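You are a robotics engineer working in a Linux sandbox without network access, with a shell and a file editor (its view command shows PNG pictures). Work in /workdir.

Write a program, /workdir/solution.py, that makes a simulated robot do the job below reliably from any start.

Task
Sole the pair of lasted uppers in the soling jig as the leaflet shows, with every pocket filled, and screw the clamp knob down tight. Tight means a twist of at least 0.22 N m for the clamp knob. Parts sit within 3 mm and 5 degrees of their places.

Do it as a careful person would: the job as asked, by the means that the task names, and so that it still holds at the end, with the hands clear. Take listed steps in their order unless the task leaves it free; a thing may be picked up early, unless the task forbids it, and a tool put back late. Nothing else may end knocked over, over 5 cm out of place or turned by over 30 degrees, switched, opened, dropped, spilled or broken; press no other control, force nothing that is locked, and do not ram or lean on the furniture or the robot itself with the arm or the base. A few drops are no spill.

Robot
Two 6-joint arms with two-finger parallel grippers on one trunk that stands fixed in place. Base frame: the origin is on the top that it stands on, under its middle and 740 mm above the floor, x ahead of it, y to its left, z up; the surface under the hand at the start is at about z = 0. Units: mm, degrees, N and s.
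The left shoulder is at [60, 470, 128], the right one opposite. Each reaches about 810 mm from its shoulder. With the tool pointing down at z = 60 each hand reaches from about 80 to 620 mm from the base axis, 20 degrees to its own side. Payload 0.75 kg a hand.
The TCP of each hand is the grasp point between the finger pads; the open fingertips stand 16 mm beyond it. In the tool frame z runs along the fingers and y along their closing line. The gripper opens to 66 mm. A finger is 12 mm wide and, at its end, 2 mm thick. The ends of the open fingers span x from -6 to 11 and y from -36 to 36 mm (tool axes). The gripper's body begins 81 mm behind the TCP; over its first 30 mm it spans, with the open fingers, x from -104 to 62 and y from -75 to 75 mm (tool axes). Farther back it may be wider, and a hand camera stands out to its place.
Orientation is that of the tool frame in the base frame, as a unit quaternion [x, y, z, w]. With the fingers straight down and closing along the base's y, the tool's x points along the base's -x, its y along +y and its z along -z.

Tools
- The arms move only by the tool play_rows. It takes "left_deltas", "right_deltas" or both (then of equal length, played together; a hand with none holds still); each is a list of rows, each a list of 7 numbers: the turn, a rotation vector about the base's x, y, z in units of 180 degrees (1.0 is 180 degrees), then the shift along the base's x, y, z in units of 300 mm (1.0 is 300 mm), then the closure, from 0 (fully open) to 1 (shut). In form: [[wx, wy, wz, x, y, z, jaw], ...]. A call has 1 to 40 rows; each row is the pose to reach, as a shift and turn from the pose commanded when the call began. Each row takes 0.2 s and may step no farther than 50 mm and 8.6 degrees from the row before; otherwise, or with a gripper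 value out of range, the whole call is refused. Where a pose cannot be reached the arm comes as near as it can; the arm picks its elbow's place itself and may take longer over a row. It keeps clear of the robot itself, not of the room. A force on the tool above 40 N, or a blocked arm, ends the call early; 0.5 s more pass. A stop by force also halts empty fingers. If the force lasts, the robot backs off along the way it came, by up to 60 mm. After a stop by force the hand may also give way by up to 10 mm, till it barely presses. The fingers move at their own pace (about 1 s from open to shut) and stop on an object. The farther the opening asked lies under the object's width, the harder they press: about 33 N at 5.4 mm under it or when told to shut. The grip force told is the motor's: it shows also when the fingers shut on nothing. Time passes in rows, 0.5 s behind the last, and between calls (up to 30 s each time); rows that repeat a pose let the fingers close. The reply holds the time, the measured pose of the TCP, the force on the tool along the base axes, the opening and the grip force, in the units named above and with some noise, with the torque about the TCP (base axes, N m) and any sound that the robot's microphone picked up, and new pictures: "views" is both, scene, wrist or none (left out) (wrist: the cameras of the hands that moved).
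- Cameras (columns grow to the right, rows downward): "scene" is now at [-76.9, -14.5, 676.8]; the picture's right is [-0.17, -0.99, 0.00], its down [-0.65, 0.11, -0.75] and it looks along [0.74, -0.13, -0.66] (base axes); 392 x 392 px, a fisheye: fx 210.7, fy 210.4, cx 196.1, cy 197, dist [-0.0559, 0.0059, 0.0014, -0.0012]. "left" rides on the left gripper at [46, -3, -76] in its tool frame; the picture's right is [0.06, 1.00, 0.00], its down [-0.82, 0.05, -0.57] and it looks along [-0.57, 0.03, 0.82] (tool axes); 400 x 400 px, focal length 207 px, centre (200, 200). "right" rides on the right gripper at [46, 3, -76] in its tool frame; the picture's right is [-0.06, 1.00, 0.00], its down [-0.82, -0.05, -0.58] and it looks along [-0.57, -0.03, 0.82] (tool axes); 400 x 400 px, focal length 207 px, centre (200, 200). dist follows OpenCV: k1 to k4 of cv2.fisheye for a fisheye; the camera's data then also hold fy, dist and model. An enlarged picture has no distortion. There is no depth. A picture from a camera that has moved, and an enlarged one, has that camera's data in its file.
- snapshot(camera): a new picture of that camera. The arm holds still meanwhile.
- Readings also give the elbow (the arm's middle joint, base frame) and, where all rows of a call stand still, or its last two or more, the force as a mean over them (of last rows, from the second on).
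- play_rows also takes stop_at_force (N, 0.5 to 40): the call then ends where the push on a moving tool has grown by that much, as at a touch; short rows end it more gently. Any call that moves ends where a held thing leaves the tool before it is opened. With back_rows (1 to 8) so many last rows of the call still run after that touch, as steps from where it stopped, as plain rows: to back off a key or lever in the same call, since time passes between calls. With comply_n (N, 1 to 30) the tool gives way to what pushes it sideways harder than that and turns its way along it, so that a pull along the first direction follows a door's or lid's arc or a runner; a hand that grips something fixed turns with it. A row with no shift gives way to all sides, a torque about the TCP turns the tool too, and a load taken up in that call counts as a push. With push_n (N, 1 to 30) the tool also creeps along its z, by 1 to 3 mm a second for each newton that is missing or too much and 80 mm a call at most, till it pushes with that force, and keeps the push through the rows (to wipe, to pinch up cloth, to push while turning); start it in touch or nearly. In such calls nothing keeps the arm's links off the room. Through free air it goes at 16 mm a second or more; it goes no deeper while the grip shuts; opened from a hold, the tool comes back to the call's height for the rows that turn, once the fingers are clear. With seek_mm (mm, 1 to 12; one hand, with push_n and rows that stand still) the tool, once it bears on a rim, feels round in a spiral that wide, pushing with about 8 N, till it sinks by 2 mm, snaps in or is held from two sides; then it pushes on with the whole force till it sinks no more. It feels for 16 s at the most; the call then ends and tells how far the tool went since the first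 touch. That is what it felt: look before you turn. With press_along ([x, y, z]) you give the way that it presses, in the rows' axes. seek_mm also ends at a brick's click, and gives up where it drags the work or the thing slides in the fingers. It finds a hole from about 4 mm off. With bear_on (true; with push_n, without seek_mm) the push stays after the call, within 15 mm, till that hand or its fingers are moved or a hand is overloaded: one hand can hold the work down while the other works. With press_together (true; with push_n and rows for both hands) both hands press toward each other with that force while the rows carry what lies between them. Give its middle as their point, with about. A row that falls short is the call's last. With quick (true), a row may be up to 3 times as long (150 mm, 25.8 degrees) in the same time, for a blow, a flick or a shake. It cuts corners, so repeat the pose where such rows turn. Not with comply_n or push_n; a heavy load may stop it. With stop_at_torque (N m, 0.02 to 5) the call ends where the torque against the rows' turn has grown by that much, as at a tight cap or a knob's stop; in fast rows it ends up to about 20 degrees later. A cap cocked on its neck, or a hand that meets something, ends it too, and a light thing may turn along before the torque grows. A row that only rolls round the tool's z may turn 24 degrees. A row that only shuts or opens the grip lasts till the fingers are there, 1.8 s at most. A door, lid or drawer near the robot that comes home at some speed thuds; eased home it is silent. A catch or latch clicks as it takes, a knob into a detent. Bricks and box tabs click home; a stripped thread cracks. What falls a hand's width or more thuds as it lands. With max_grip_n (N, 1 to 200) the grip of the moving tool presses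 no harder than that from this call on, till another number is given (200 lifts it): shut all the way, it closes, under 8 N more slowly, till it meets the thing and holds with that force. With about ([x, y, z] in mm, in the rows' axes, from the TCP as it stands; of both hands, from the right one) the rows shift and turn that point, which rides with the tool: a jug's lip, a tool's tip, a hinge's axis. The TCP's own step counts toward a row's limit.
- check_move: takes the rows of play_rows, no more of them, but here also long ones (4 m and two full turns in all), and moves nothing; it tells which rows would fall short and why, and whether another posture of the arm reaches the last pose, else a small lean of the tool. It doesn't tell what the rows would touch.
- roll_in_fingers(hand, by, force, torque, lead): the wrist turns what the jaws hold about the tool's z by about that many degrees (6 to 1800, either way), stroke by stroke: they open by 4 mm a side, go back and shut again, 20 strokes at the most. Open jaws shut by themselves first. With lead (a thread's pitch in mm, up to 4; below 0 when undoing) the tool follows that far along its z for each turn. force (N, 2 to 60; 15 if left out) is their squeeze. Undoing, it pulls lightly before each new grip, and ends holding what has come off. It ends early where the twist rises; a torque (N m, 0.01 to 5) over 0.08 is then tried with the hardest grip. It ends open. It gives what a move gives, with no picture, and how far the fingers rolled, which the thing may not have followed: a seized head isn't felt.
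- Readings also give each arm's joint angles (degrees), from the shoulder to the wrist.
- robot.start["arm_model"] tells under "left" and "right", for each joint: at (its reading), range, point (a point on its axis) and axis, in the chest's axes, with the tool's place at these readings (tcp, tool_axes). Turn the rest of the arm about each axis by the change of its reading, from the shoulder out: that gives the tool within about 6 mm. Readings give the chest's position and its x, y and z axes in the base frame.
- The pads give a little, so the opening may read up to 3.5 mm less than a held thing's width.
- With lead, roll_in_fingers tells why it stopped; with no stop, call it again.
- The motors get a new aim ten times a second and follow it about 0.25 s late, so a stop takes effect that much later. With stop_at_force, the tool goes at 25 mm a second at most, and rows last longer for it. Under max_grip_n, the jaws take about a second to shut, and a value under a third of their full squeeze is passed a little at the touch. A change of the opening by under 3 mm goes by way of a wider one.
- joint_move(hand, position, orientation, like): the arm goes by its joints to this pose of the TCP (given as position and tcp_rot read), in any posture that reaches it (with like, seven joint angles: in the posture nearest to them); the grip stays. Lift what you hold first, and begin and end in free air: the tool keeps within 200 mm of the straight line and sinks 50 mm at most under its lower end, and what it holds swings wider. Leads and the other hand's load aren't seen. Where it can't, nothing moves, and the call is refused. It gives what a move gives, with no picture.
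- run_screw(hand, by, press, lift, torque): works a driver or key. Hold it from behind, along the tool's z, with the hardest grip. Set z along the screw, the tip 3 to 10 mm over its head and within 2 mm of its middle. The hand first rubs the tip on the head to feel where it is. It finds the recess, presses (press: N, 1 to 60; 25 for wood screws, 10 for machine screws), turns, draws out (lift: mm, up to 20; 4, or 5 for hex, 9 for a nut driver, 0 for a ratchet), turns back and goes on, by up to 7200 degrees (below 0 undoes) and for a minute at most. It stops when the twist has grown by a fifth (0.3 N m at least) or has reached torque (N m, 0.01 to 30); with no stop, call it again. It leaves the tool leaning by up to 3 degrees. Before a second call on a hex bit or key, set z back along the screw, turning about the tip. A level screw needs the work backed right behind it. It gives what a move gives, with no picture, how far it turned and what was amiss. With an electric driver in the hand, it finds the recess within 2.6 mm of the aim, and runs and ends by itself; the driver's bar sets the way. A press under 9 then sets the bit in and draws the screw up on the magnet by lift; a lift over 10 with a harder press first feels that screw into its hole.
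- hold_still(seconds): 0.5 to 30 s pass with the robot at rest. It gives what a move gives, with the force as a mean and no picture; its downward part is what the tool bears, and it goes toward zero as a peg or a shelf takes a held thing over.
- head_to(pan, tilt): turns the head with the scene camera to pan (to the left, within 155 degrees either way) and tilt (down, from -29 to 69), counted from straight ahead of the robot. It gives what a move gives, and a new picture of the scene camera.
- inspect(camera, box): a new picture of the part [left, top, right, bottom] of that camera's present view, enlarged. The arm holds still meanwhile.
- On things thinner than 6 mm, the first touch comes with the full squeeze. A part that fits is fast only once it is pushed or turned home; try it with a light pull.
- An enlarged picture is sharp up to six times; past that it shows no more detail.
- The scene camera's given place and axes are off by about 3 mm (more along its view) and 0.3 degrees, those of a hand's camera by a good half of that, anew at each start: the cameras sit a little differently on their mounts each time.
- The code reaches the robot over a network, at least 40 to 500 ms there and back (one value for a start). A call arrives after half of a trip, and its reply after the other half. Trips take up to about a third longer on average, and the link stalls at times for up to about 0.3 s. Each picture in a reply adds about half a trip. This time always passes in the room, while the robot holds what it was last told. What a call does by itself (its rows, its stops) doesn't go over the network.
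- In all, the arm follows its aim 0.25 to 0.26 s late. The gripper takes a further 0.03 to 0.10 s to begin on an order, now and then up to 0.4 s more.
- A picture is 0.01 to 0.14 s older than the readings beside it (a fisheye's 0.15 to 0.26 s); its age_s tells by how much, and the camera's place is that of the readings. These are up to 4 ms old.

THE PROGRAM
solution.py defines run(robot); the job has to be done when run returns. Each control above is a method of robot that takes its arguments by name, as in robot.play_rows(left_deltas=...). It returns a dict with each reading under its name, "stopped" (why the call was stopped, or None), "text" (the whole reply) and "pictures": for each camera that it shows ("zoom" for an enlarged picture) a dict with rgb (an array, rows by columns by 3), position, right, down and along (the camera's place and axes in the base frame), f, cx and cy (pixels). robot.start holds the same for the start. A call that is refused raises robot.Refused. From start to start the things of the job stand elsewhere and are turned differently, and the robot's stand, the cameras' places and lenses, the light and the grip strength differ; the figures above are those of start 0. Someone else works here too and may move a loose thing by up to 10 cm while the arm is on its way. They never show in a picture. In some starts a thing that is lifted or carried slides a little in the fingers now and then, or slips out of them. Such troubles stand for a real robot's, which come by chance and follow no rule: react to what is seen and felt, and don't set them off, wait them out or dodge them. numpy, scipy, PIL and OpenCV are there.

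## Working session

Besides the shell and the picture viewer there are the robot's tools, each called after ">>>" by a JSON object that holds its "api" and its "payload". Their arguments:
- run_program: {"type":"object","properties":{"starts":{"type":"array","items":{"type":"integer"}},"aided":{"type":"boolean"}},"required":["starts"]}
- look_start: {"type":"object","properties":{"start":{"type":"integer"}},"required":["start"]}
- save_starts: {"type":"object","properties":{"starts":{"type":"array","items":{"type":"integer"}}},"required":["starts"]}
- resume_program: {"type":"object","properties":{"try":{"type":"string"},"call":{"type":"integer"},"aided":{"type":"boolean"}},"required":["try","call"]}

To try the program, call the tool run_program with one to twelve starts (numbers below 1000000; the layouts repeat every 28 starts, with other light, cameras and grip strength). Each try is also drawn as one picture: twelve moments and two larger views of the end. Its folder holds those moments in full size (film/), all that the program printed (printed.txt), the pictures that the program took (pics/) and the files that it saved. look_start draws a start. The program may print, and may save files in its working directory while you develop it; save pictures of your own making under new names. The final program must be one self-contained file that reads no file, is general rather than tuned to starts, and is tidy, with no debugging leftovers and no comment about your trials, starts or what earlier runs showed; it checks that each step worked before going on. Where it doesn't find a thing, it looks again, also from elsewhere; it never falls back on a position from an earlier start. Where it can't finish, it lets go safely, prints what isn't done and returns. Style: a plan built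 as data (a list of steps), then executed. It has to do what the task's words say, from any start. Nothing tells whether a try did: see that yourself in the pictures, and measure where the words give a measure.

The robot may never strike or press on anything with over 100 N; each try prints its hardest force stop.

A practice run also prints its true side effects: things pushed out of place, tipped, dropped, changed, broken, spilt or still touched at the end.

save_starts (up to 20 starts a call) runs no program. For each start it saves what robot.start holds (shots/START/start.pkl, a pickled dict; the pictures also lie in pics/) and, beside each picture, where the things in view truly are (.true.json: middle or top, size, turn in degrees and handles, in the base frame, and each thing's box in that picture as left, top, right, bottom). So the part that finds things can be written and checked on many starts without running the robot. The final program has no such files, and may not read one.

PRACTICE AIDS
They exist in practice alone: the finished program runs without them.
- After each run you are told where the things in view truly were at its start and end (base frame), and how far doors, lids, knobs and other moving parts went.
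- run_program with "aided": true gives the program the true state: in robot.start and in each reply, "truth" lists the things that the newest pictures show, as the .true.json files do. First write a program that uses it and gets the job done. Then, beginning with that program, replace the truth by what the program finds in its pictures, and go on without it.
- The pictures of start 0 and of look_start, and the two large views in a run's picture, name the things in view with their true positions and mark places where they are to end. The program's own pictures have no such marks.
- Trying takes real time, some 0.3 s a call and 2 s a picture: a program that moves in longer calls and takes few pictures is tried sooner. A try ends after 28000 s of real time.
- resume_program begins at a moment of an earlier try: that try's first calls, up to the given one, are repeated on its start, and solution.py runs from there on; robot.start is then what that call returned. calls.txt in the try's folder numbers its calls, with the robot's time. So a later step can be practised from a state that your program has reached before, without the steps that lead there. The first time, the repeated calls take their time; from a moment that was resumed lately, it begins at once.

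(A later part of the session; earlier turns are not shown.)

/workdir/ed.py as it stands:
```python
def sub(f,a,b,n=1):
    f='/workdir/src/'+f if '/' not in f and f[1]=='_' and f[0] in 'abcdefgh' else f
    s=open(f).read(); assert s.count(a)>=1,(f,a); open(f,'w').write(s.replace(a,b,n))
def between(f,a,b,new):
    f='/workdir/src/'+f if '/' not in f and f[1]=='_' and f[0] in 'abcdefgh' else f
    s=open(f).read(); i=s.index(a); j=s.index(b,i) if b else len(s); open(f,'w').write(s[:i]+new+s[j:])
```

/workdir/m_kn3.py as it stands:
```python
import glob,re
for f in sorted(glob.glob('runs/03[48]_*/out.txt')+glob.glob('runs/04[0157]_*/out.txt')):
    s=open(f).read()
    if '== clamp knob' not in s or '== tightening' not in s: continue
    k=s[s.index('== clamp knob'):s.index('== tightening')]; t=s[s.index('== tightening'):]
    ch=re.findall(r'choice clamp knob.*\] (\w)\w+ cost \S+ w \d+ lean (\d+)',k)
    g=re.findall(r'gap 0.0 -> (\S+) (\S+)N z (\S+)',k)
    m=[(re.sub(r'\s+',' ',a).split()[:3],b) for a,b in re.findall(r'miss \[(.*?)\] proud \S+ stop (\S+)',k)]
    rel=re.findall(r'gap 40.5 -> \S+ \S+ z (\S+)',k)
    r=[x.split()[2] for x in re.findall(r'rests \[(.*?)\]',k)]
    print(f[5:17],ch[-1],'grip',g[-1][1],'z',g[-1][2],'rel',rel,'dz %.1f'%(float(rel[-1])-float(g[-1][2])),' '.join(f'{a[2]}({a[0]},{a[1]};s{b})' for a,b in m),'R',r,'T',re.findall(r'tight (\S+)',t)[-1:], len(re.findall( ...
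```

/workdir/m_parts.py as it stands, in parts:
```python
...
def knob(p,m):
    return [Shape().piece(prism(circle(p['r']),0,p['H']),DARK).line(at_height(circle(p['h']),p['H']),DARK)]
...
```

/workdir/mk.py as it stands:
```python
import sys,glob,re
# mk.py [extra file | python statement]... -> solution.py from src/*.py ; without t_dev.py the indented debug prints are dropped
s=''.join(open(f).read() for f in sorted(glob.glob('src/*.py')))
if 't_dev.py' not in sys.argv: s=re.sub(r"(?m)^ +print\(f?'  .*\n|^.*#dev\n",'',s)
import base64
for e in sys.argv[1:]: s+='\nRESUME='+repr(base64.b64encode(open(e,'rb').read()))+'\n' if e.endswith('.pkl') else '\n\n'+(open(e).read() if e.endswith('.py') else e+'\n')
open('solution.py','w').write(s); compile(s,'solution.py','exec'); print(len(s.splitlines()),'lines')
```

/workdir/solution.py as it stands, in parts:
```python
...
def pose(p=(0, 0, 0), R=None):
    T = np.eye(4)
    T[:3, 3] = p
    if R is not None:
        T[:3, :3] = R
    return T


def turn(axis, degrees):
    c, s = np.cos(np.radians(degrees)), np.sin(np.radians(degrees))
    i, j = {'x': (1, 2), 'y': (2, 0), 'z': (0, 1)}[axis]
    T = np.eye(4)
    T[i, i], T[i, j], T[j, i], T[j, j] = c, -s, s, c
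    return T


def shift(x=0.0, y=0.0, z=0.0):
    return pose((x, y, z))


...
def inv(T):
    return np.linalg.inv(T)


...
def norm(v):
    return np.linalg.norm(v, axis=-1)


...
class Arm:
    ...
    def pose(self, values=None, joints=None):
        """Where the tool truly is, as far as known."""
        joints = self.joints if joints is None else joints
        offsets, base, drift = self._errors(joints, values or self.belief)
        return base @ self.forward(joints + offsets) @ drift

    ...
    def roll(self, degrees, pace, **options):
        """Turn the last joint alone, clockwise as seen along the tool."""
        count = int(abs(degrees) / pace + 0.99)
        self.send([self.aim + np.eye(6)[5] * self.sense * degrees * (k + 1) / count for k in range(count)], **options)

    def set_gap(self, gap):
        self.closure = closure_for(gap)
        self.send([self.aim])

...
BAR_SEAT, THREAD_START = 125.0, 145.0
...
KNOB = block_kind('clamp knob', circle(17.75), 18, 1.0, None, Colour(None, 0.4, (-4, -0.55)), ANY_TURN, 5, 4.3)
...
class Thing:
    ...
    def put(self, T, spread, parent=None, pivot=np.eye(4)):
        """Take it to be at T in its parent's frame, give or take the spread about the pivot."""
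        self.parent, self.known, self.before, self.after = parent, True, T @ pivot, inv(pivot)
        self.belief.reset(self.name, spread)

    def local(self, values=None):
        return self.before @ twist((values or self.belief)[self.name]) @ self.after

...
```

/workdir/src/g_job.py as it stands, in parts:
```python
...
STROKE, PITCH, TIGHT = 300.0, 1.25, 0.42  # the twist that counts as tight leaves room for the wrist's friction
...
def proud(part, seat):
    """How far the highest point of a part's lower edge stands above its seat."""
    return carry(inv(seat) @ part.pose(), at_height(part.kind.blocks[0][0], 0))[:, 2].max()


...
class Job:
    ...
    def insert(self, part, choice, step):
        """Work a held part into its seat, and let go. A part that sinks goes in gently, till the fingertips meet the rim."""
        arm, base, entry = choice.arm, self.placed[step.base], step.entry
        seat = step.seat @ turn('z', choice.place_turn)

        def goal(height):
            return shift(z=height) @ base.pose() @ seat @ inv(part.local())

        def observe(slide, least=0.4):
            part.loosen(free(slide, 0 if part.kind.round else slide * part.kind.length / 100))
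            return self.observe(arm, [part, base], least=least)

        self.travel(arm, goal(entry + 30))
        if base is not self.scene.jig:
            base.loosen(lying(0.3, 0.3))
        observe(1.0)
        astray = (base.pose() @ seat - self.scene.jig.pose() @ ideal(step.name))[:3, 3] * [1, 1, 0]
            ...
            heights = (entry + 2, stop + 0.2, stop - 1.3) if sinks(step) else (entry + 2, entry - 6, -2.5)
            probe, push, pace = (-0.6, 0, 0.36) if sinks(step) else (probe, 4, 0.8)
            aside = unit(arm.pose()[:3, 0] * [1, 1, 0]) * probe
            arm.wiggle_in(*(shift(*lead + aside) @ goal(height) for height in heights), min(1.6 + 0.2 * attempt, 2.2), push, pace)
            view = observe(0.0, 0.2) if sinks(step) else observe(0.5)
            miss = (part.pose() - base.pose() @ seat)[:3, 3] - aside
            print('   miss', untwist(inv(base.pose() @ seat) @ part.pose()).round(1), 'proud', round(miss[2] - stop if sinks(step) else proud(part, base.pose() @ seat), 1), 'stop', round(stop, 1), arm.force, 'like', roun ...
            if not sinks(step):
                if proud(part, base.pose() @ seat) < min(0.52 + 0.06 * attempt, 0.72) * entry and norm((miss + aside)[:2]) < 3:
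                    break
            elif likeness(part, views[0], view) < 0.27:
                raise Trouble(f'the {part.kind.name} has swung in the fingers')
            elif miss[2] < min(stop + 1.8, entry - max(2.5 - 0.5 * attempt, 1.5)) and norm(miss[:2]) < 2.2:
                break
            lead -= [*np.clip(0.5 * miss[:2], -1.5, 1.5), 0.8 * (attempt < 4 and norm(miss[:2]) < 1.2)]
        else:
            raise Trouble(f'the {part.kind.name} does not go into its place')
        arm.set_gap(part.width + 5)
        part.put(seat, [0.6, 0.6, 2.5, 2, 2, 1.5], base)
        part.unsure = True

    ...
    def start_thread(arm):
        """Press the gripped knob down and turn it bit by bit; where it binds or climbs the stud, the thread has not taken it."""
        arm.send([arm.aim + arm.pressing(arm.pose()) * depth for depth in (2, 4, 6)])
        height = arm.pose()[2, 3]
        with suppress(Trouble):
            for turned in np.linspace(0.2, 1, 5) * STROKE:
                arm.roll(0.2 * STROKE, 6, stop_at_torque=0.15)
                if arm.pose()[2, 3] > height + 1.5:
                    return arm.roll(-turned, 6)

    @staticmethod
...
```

```bash
cd /workdir && python m_kn3.py | cut -c1-190; ls runs/046_start22 runs/049_start22 runs/050_start22 | head -60; cat runs/049_start22/printed.txt | cut -c1-250 | head -20;  cat runs/050_start22/printed.txt | cut -c1-250 | head -20
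```

```text
034_start1/o ('r', '6') grip 30.2 z 23.9 rel ['173.1'] dz 149.2 0.3(1.3,-0.;s0.0) R ['0.3'] T ['140.1'] 9
034_start10/ ('l', '6') grip 20.1 z 20.7 rel ['171.5'] dz 150.8 1.6(-0.3,-0.4;s0.3) R ['-0.4'] T ['139.3'] 8
034_start11/ ('r', '6') grip 33.0 z 23.0 rel ['170.8'] dz 147.8 0.3(0.3,-0.1;s0.1) R ['-0.5'] T ['137.3'] 8
034_start13/ ('r', '6') grip 32.8 z 21.8 rel ['175.0'] dz 153.2 3.1(0.1,0.6;s-0.6) R ['0.8'] T ['138.1'] 8
034_start14/ ('r', '6') grip 30.6 z 23.6 rel ['172.8'] dz 149.2 1.3(0.8,0.1;s0.5) R ['0.6'] T ['139.6'] 8
034_start16/ ('l', '6') grip 32.4 z 23.5 rel ['171.5'] dz 148.0 0.7(0.5,-0.2;s1.6) R ['0.6'] T ['137.2'] 8
034_start19/ ('l', '12') grip 23.3 z 21.5 rel ['168.9'] dz 147.4 1.7(0.2,-0.1;s3.0) R ['2.2'] T ['141.0'] 8
034_start2/o ('r', '6') grip 29.0 z 24.6 rel ['175.5'] dz 150.9 1.2(0.8,0.2;s-0.8) R ['0.2'] T ['139.2'] 8
034_start3/o ('l', '12') grip 33.8 z 21.6 rel ['166.8'] dz 145.2 4.2(0.1,0.;s3.7) 2.(-0.3,0.2;s3.9) R ['2.8'] T ['139.4'] 8
034_start4/o ('l', '6') grip 33.0 z 20.5 rel ['168.6'] dz 148.1 0.6(-0.3,0.1;s2.8) R ['-0.4'] T ['137.5'] 8
034_start6/o ('l', '12') grip 29.7 z 20.7 rel ['172.7'] dz 152.0 6.7(0.3,0.;s-0.6) 10.3(3.7,-1.3;s-0.4) 6.9(-0.1,-0.1;s-0.4) 6.7(0.1,-0.3;s-0.7) 3.8(-0.,-0.4;s-0.6) R ['2.8'] T ['140.1'] 8
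034_start8/o ('r', '6') grip 32.9 z 19.9 rel ['169.5'] dz 149.6 3.8(-0.,-0.3;s3.8) 3.3(-0.5,-0.3;s4.2) R ['2.2'] T ['140.1'] 8
038_start28/ ('r', '12') grip 32.8 z 23.5 rel ['172.1'] dz 148.6 2.4(-1.3,-0.3;s3.4) R ['0.'] T ['137.0'] 8
038_start33/ ('r', '6') grip 21.9 z 21.2 rel ['170.3'] dz 149.1 3.4(0.5,-0.;s2.3) 1.9(0.2,-0.3;s2.1) R ['1.8'] T ['138.6'] 8
038_start35/ ('l', '6') grip 23.0 z 24.1 rel ['166.1'] dz 142.0 -1.5(1.2,-0.2;s0.2) R ['-0.3'] T ['136.6'] 8
038_start37/ ('r', '6') grip 33.4 z 23.4 rel ['181.2'] dz 157.8 5.1(1.9,-0.2;s-2.9) 6.3(-1.1,0.7;s-3.8) 11.1(-2.7,-0.8;s-4.1) 1.6(1.6,0.1;s-4.1) R ['-0.1'] T ['140.4'] 8
038_start38/ ('l', '6') grip 28.9 z 20.1 rel ['167.0'] dz 146.9 3.6(-0.5,0.4;s4.6) 3.8(-0.9,0.1;s4.9) 3.(-1.,0.2;s5.1) R ['-1.'] T ['138.7'] 8
038_start42/ ('r', '6') grip 33.1 z 24.0 rel ['173.3'] dz 149.3 2.9(-1.,-0.1;s2.1) R ['0.3'] T ['139.7'] 8
038_start43/ ('r', '6') grip 32.4 z 22.8 rel ['171.5'] dz 148.7 4.8(-0.1,-0.7;s3.2) 4.2(0.1,-0.1;s3.1) 2.7(-0.1,-0.2;s2.8) R ['0.3'] T ['138.0'] 8
038_start45/ ('l', '6') grip 32.8 z 22.9 rel ['165.4'] dz 142.5 -2.1(1.6,-0.2;s1.3) R ['-0.4'] T ['137.0'] 8
038_start46/ ('r', '6') grip 32.6 z 22.7 rel ['174.3'] dz 151.6 3.3(0.2,-0.6;s-0.6) R ['1.2'] T ['139.7'] 8
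038_start47/ ('l', '12') grip 23.6 z 24.7 rel ['174.5'] dz 149.8 4.(0.2,-0.;s1.4) 2.4(-0.3,-0.2;s1.2) R ['-0.2'] T ['138.9'] 8
040_start29/ ('r', '6') grip 28.2 z 22.9 rel ['173.4'] dz 150.5 2.3(0.6,-0.3;s1.6) R ['0.1'] T ['138.6'] 9
040_start30/ ('r', '6') grip 33.1 z 21.8 rel ['171.8'] dz 150.0 3.1(0.2,0.;s2.0) R ['1.5'] T ['139.9'] 8
040_start31/ ('l', '12') grip 22.6 z 21.4 rel ['168.4'] dz 147.0 1.5(0.2,-0.1;s2.8) R ['2.7'] T ['139.4'] 8
040_start32/ ('l', '0') grip 32.9 z 21.7 rel ['171.1'] dz 149.4 2.4(-0.7,-0.1;s3.5) R ['0.4'] T ['137.6'] 9
040_start34/ ('l', '12') grip 32.8 z 24.1 rel ['175.9'] dz 151.8 1.4(-0.7,0.5;s2.5) R ['-0.2'] T ['139.1'] 11
040_start39/ ('r', '6') grip 33.2 z 24.8 rel ['164.6'] dz 139.8 -1.8(1.3,-0.5;s0.1) R ['-0.7'] T ['137.2'] 8
040_start41/ ('r', '6') grip 31.2 z 22.3 rel ['171.1'] dz 148.8 6.3(-1.6,-1.8;s1.8) -1.7(1.4,0.1;s1.3) R ['-0.4'] T ['138.3'] 8
040_start44/ ('l', '6') grip 33.0 z 24.7 rel ['166.6'] dz 141.9 5.7(-0.6,-0.5;s-1.3) -2.3(2.3,0.2;s-1.6) R ['-0.3'] T ['137.5'] 8
040_start56/ ('r', '12') grip 32.9 z 23.7 rel ['174.1'] dz 150.4 2.7(0.4,-0.1;s1.9) R ['0.'] T ['137.2'] 8
040_start58/ ('r', '6') grip 33.3 z 23.7 rel ['174.2'] dz 150.5 5.3(-0.1,0.3;s-0.1) 7.6(-1.8,0.5;s-0.5) 9.9(-3.7,-0.7;s-1.0) 5.4(1.9,-0.4;s-1.2) 0.4(1.4,0.1;s-1.4) R ['-0.6'] T ['139.3'] 8
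040_start59/ ('l', '12') grip 32.2 z 21.3 rel ['170.7'] dz 149.4 4.9(-0.,0.2;s2.9) 1.9(-0.2,0.3;s3.1) R ['2.3'] T ['140.0'] 9
040_start60/ ('l', '6') grip 25.3 z 21.1 rel ['171.9'] dz 150.8 2.8(-0.3,0.8;s1.3) R ['-0.4'] T ['137.2'] 8
041_start61/ ('r', '6') grip 32.8 z 22.8 rel ['172.1'] dz 149.3 -0.9(1.2,-0.4;s1.1) R ['0.2'] T ['139.7'] 8
041_start63/ ('l', '6') grip 33.1 z 24.5 rel ['164.0'] dz 139.5 0.7(-0.3,-0.2;s1.9) R ['0.'] T ['136.9'] 8
041_start64/ ('r', '6') grip 33.2 z 23.6 rel ['172.3'] dz 148.7 4.(0.1,-0.2;s1.9) 2.6(0.4,0.3;s1.5) R ['0.'] T ['139.6'] 8
041_start66/ ('l', '6') grip 32.7 z 20.7 rel ['169.3'] dz 148.6 4.(0.4,0.2;s3.4) 8.3(6.,0.9;s3.5) 0.9(0.6,0.3;s3.2) R ['-0.1'] T ['138.9'] 9
041_start67/ ('r', '6') grip 30.6 z 23.7 rel ['171.0'] dz 147.3 -0.6(0.2,-0.1;s1.9) R ['0.1'] T ['138.8'] 8
041_start68/ ('r', '6') grip 28.2 z 21.5 rel ['167.2'] dz 145.7 3.5(0.1,-0.2;s1.7) 4.4(-0.,0.;s1.9) 0.8(-0.7,0.3;s2.5) R ['1.6'] T ['140.3'] 8
041_start70/ ('r', '6') grip 33.8 z 21.2 rel ['169.3'] dz 148.1 4.1(-0.9,0.2;s2.0) 2.(-0.1,-0.4;s2.3) R ['1.2'] T ['139.1'] 9
041_start71/ ('r', '6') grip 28.5 z 23.0 rel ['172.4'] dz 149.4 1.4(-0.1,-0.1;s1.1) R ['1.8'] T ['138.8'] 8
041_start73/ ('l', '6') grip 25.4 z 21.1 rel ['168.8'] dz 147.7 6.1(0.9,0.4;s3.4) 9.1(1.2,4.1;s3.7) 1.8(0.7,0.4;s4.0) R ['0.5'] T ['136.8'] 9
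041_start74/ ('r', '6') grip 32.0 z 22.5 rel ['175.1'] dz 152.6 0.4(1.4,0.1;s1.8) R ['0.'] T ['140.3'] 8
041_start75/ ('l', '12') grip 33.1 z 23.0 rel ['172.2'] dz 149.2 4.7(0.,0.3;s3.0) 1.2(-0.1,-0.;s3.1) R ['-0.2'] T ['139.0'] 8
045_start65/ ('r', '6') grip 33.1 z 21.1 rel ['172.1'] dz 151.0 1.9(0.2,0.2;s2.2) R ['0.9'] T ['140.3'] 8
045_start69/ ('r', '6') grip 25.4 z 23.9 rel ['175.6'] dz 151.7 2.4(-0.8,-0.;s2.0) R ['0.4'] T ['137.1'] 8
045_start72/ ('l', '6') grip 33.0 z 22.4 rel ['171.3'] dz 148.9 0.7(0.3,0.2;s2.1) R ['0.1'] T ['137.9'] 8
045_start84/ ('r', '12') grip 20.0 z 24.0 rel ['171.8'] dz 147.8 4.7(0.9,0.1;s0.8) -0.6(1.1,-0.1;s0.2) R ['-0.1'] T ['137.1'] 8
045_start85/ ('r', '6') grip 23.5 z 25.0 rel ['174.6'] dz 149.6 4.8(-0.8,0.;s0.9) 2.8(-0.2,0.3;s0.8) R ['0.'] T ['138.6'] 8
045_start86/ ('r', '6') grip 32.6 z 22.0 rel ['171.7'] dz 149.7 4.3(0.3,0.2;s1.1) 4.1(-0.8,-0.3;s1.1) 3.4(-0.8,0.6;s1.0) R ['1.1'] T ['138.8'] 8
045_start87/ ('l', '12') grip 33.0 z 21.8 rel ['176.6'] dz 154.8 11.1(-1.1,2.5;s3.9) 3.8(0.7,0.2;s3.7) 7.(-1.,-0.;s3.4) 2.5(1.2,0.8;s3.0) R ['-0.1'] T ['138.8'] 9
045_start88/ ('l', '6') grip 33.1 z 23.6 rel ['171.7'] dz 148.1 5.3(-0.6,-0.7;s2.3) -0.2(0.8,0.2;s0.7) R ['-0.2'] T ['137.5'] 8
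045_start89/ ('r', '6') grip 32.3 z 21.6 rel ['171.7'] dz 150.1 -0.7(1.3,-0.1;s2.8) R ['-0.1'] T ['138.5'] 8
045_start90/ ('l', '12') grip 33.3 z 24.8 rel ['175.1'] dz 150.3 3.2(-0.7,-0.3;s1.6) R ['0.'] T ['137.7'] 8
045_start91/ ('l', '6') grip 25.9 z 22.4 rel ['170.9'] dz 148.5 0.8(1.,-0.1;s1.9) R ['0.4'] T ['137.9'] 8
045_start92/ ('r', '6') grip 33.3 z 22.9 rel ['170.5'] dz 147.6 1.9(0.,0.2;s1.6) R ['0.2'] T ['139.8'] 8
047_start22/ ('l', '12') grip 19.5 z 22.5 rel ['170.6'] dz 148.1 4.7(-0.,0.5;s1.5) 3.2(-0.2,0.6;s1.3) R ['2.4'] T ['137.2'] 9
047_start26/ ('r', '6') grip 20.6 z 21.3 rel ['171.1'] dz 149.8 1.5(0.9,-0.5;s2.8) R ['-0.'] T ['140.2'] 8
047_start27/ ('r', '6') grip 22.5 z 23.3 rel ['172.2'] dz 148.9 2.3(0.7,-0.6;s2.1) R ['-0.3'] T ['137.3'] 8
runs/046_start22:
calls.txt
film.png
printed.txt
solution.py

runs/049_start22:
calls.txt
film
film.png
pics
printed.txt
solution.py

runs/050_start22:
at721.png
calls.txt
film
film.png
log.pkl
out.txt
pics
printed.txt
solution.py
Traceback (most recent call last):
  File "solution.py", line 2083, in <module>
    _MODEL = {"left": {"at": [51.19, 15.62, 0.0, 58.81, 0.05, 106.16, 51.13], "range": [[-175.0, 175.0], [-104.0, 70.0], [0.0, 0.0], [2.0, 178.0], [-175.0, 175.0], [-105.0, 126.0], [-175.0, 175.0]], "point": [[60.0, 470.0, -48.0], [60.0, 470.0, 0.0],
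                                                                                                                                                                                                                                                          
NameError: name 'false' is not defined. Did you mean: 'False'?
9 65.9
raw 5 [368.1, -17.3, 188.2] [3.7, -7.9, 5.9] [('press', [369.0, -20.0, 133.0], 2), ('clamp', [371.0, -14.0, 169.0], 1)]
raw -10 [361.9, -21.4, 188.1] [2.6, -3.5, 1.9] [('press', [369.0, -20.0, 133.0], 2), ('clamp', [365.0, -18.0, 169.0], 1)]
raw 5 [363.5, -20.0, 187.7] [-2.7, 2.7, -2.3] [('press', [369.0, -20.0, 133.0], 2), ('clamp', [367.0, -17.0, 169.0], 1)]
, 0, 0, yaw) for yaw in range(-12, 13, 4)], [80, 80, 8], 120)
    ~~~~^^^^^^^^^^^^^^^^^^^^^^^^^^^^^^^^^^^^^^^^^^^^^^^^^^^^^^^^^^^^^^^^^^^^^^^^^^^^^^^^^^^^^^^^^^^^^
  File "solution.py", line 1164, in best
    raise Trouble(f'the {thing.name} was not found')
<run_path>.Trouble: the jig was not found

END calls 24 t 2065.0 real 41
```

```bash
cd /workdir && cat > _e1.py <<'EOF'
from ed import *
sub('g_job.py', '''        """Press the gripped knob down and turn it bit by bit; where it binds or climbs the stud, the thread has not taken it."""
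''', '''        """Press the gripped knob down and turn it bit by bit; break off if it binds, or climbs the stud instead of sinking."""
''')
sub('g_job.py', '''            for turned in np.linspace(0.2, 1, 5) * STROKE:
                arm.roll(0.2 * STROKE, 6, stop_at_torque=0.15)
                if arm.pose()[2, 3] > height + 1.5:
                    return arm.roll(-turned, 6)
''', '''            for _ in range(6):
                arm.roll(STROKE / 6, 6, stop_at_torque=0.15)
                if arm.pose()[2, 3] > height + 1.5:
                    break
''')
sub('g_job.py', '''        seat = step.seat @ turn('z', choice.place_turn)

        def goal(height):
            return shift(z=height) @ base.pose() @ seat @ inv(part.local())
''', '''        seat = step.seat @ turn('z', choice.place_turn)
        topples = part.kind is KNOB  # if it is let go short of its seat, or brushed by a finger

        def goal(height):
            return shift(z=height) @ base.pose() @ seat @ inv(part.local())
''')
sub('g_job.py', '''                if proud(part, base.pose() @ seat) < min(0.52 + 0.06 * attempt, 0.72) * entry and norm((miss + aside)[:2]) < 3:
''', '''                leeway = min(0.52 + 0.06 * (self.mishaps if topples else attempt), 0.72) * entry
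                if proud(part, base.pose() @ seat) < leeway and norm((miss + aside)[:2]) < 3:
''')
sub('g_job.py', "        arm.set_gap(part.width + 5)\n        part.put(seat", "        arm.set_gap(part.width + (14 if topples else 5))\n        part.put(seat")
EOF
python _e1.py; python mk.py; diff solution_052.txt solution.py; python -m pyflakes solution.py 2>&1 | head; cp -r src src_054; cp solution.py solution_054.txt; df -h . | tail -1; du -sh runs
```

```text
1985 lines
8a9
> from contextlib import suppress
668a670,674
>     def pressing(self, T):
>         """The change of the joints' aims that presses straight down at T, for each mm of command."""
>         inward = 0.26 * unit(self.shoulder[:2] - T[:2, 3])
>         return self.solve(shift(*inward, -1) @ T) - self.solve(T)
> 
683,685c689
<         aims = self._aims(path)
<         inward = 0.26 * unit(self.shoulder[:2] - home[:2, 3])
<         down = self.solve(shift(*inward, -1) @ home) - rest[-1]
---
>         aims, down = self._aims(path), self.pressing(home)
1732a1737
>         topples = part.kind is KNOB  # if it is let go short of its seat, or brushed by a finger
1760c1765,1766
<                 if proud(part, base.pose() @ seat) < min(0.52 + 0.06 * attempt, 0.72) * entry and norm((miss + aside)[:2]) < 3:
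---
>                 leeway = min(0.52 + 0.06 * (self.mishaps if topples else attempt), 0.72) * entry
>                 if proud(part, base.pose() @ seat) < leeway and norm((miss + aside)[:2]) < 3:
1769c1775
<         arm.set_gap(part.width + 5)
---
>         arm.set_gap(part.width + (14 if topples else 5))
1867a1874,1896
>     @staticmethod
>     def start_thread(arm):
>         """Press the gripped knob down and turn it bit by bit; break off if it binds, or climbs the stud instead of sinking."""
>         arm.send([arm.aim + arm.pressing(arm.pose()) * depth for depth in (2, 4, 6)])
>         height = arm.pose()[2, 3]
>         with suppress(Trouble):
>             for _ in range(6):
>                 arm.roll(STROKE / 6, 6, stop_at_torque=0.15)
>                 if arm.pose()[2, 3] > height + 1.5:
>                     break
> 
>     @staticmethod
>     def run_down(arm, knob):
>         """Turn the gripped knob as far as the wrist goes, and slowly once it bears on the bar; whether it has got tight."""
>         with suppress(Trouble):
>             arm.roll(STROKE, 6, stop_at_torque=0.12)
>             return False
>         for _ in range(60):
>             if arm.twist > TIGHT or arm.joints[5] * arm.sense[5] > 168 or arm.gap < knob.width - 4.5:
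>                 break
>             arm.roll(3, 1.5)
>         return arm.twist > TIGHT and arm.gap >= knob.width - 4.5
> 
1869c1898
<         """Grip the knob, turn it as far as the wrist goes, and let go; whether it has got tight."""
---
>         """Grip the knob, turn it, and let go; whether it has got tight."""
1875,1882c1904,1907
<         try:
<             arm.roll(STROKE, 6, stop_at_torque=0.12)
<         except Trouble:
<             for _ in range(60):
<                 if arm.twist > TIGHT or arm.joints[5] * arm.sense[5] > 168 or arm.gap < knob.width - 4.5:
<                     break
<                 arm.roll(3, 1.5)
<             tight = arm.twist > TIGHT and arm.gap >= knob.width - 4.5
---
>         if knob.local()[2, 3] > THREAD_START - 2.5:
>             self.start_thread(arm)
>         else:
>             tight = self.run_down(arm, knob)
1893c1918
<         for _ in range(14):
---
>         for _ in range(18):
python3.13: No module named pyflakes
/dev/vda        252G  7.6G   74G  10% /
6.0G	runs
```

```bash
cd /workdir && grep -n "class Thing" -A42 src/e_scene.py | head -70
```

```text
5:class Thing:
6-    """Something in the scene. It rides on its parent (an arm or another thing), or lies on the table."""
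7-
8-    def __init__(self, belief, name, kind):
9-        self.belief, self.name, self.kind = belief, name, kind
10-        self.parent, self.known, self.done, self.unsure, self.width = None, False, False, False, 0.0
11-
12-    def put(self, T, spread, parent=None, pivot=np.eye(4)):
13-        """Take it to be at T in its parent's frame, give or take the spread about the pivot."""
14-        self.parent, self.known, self.before, self.after = parent, True, T @ pivot, inv(pivot)
15-        self.belief.reset(self.name, spread)
16-
17-    def local(self, values=None):
18-        return self.before @ twist((values or self.belief)[self.name]) @ self.after
19-
20-    def pose(self, values=None):
21-        return self.local(values) if self.parent is None else self.parent.pose(values) @ self.local(values)
22-
23-    def middle(self):
24-        return carry(self.pose(), self.kind.middle)
25-
26-    def shapes(self):
27-        return self.kind.sunk if self.done else self.kind.shapes
28-
29-    def lineage(self):
30-        return [self] + (self.parent.lineage() if isinstance(self.parent, Thing) else [])
31-
32-    def loosen(self, spread):
33-        self.belief.loosen(self.name, spread)
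34-
35-
36-def lying(across, yaw):
37-    """The spread of something that lies flat."""
38-    return [across, across, 0.1, 0.05, 0.05, yaw]
39-
40-
41-def free(along, about):
42-    return [along] * 3 + [about] * 3
43-
44-
45-class Ground:
46-    """The height of everything on the table, and the same widened by several margins."""
47-
```

```bash
cd /workdir && python - <<'EOF'
from ed import *
sub('g_job.py', "        if knob.local()[2, 3] > THREAD_START - 2.5:\n", "        if knob.before[2, 3] > THREAD_START - 2 * PITCH:\n")
EOF
python mk.py; rm -rf src_054; cp -r src src_054; cp solution.py solution_054.txt; grep -n "print(" solution.py
```

```text
1985 lines
1974:                print(f'{step.name}: {trouble}')
1982:            print('Not done:', ', '.join(step.name for step in PLAN[number:-1]))
```

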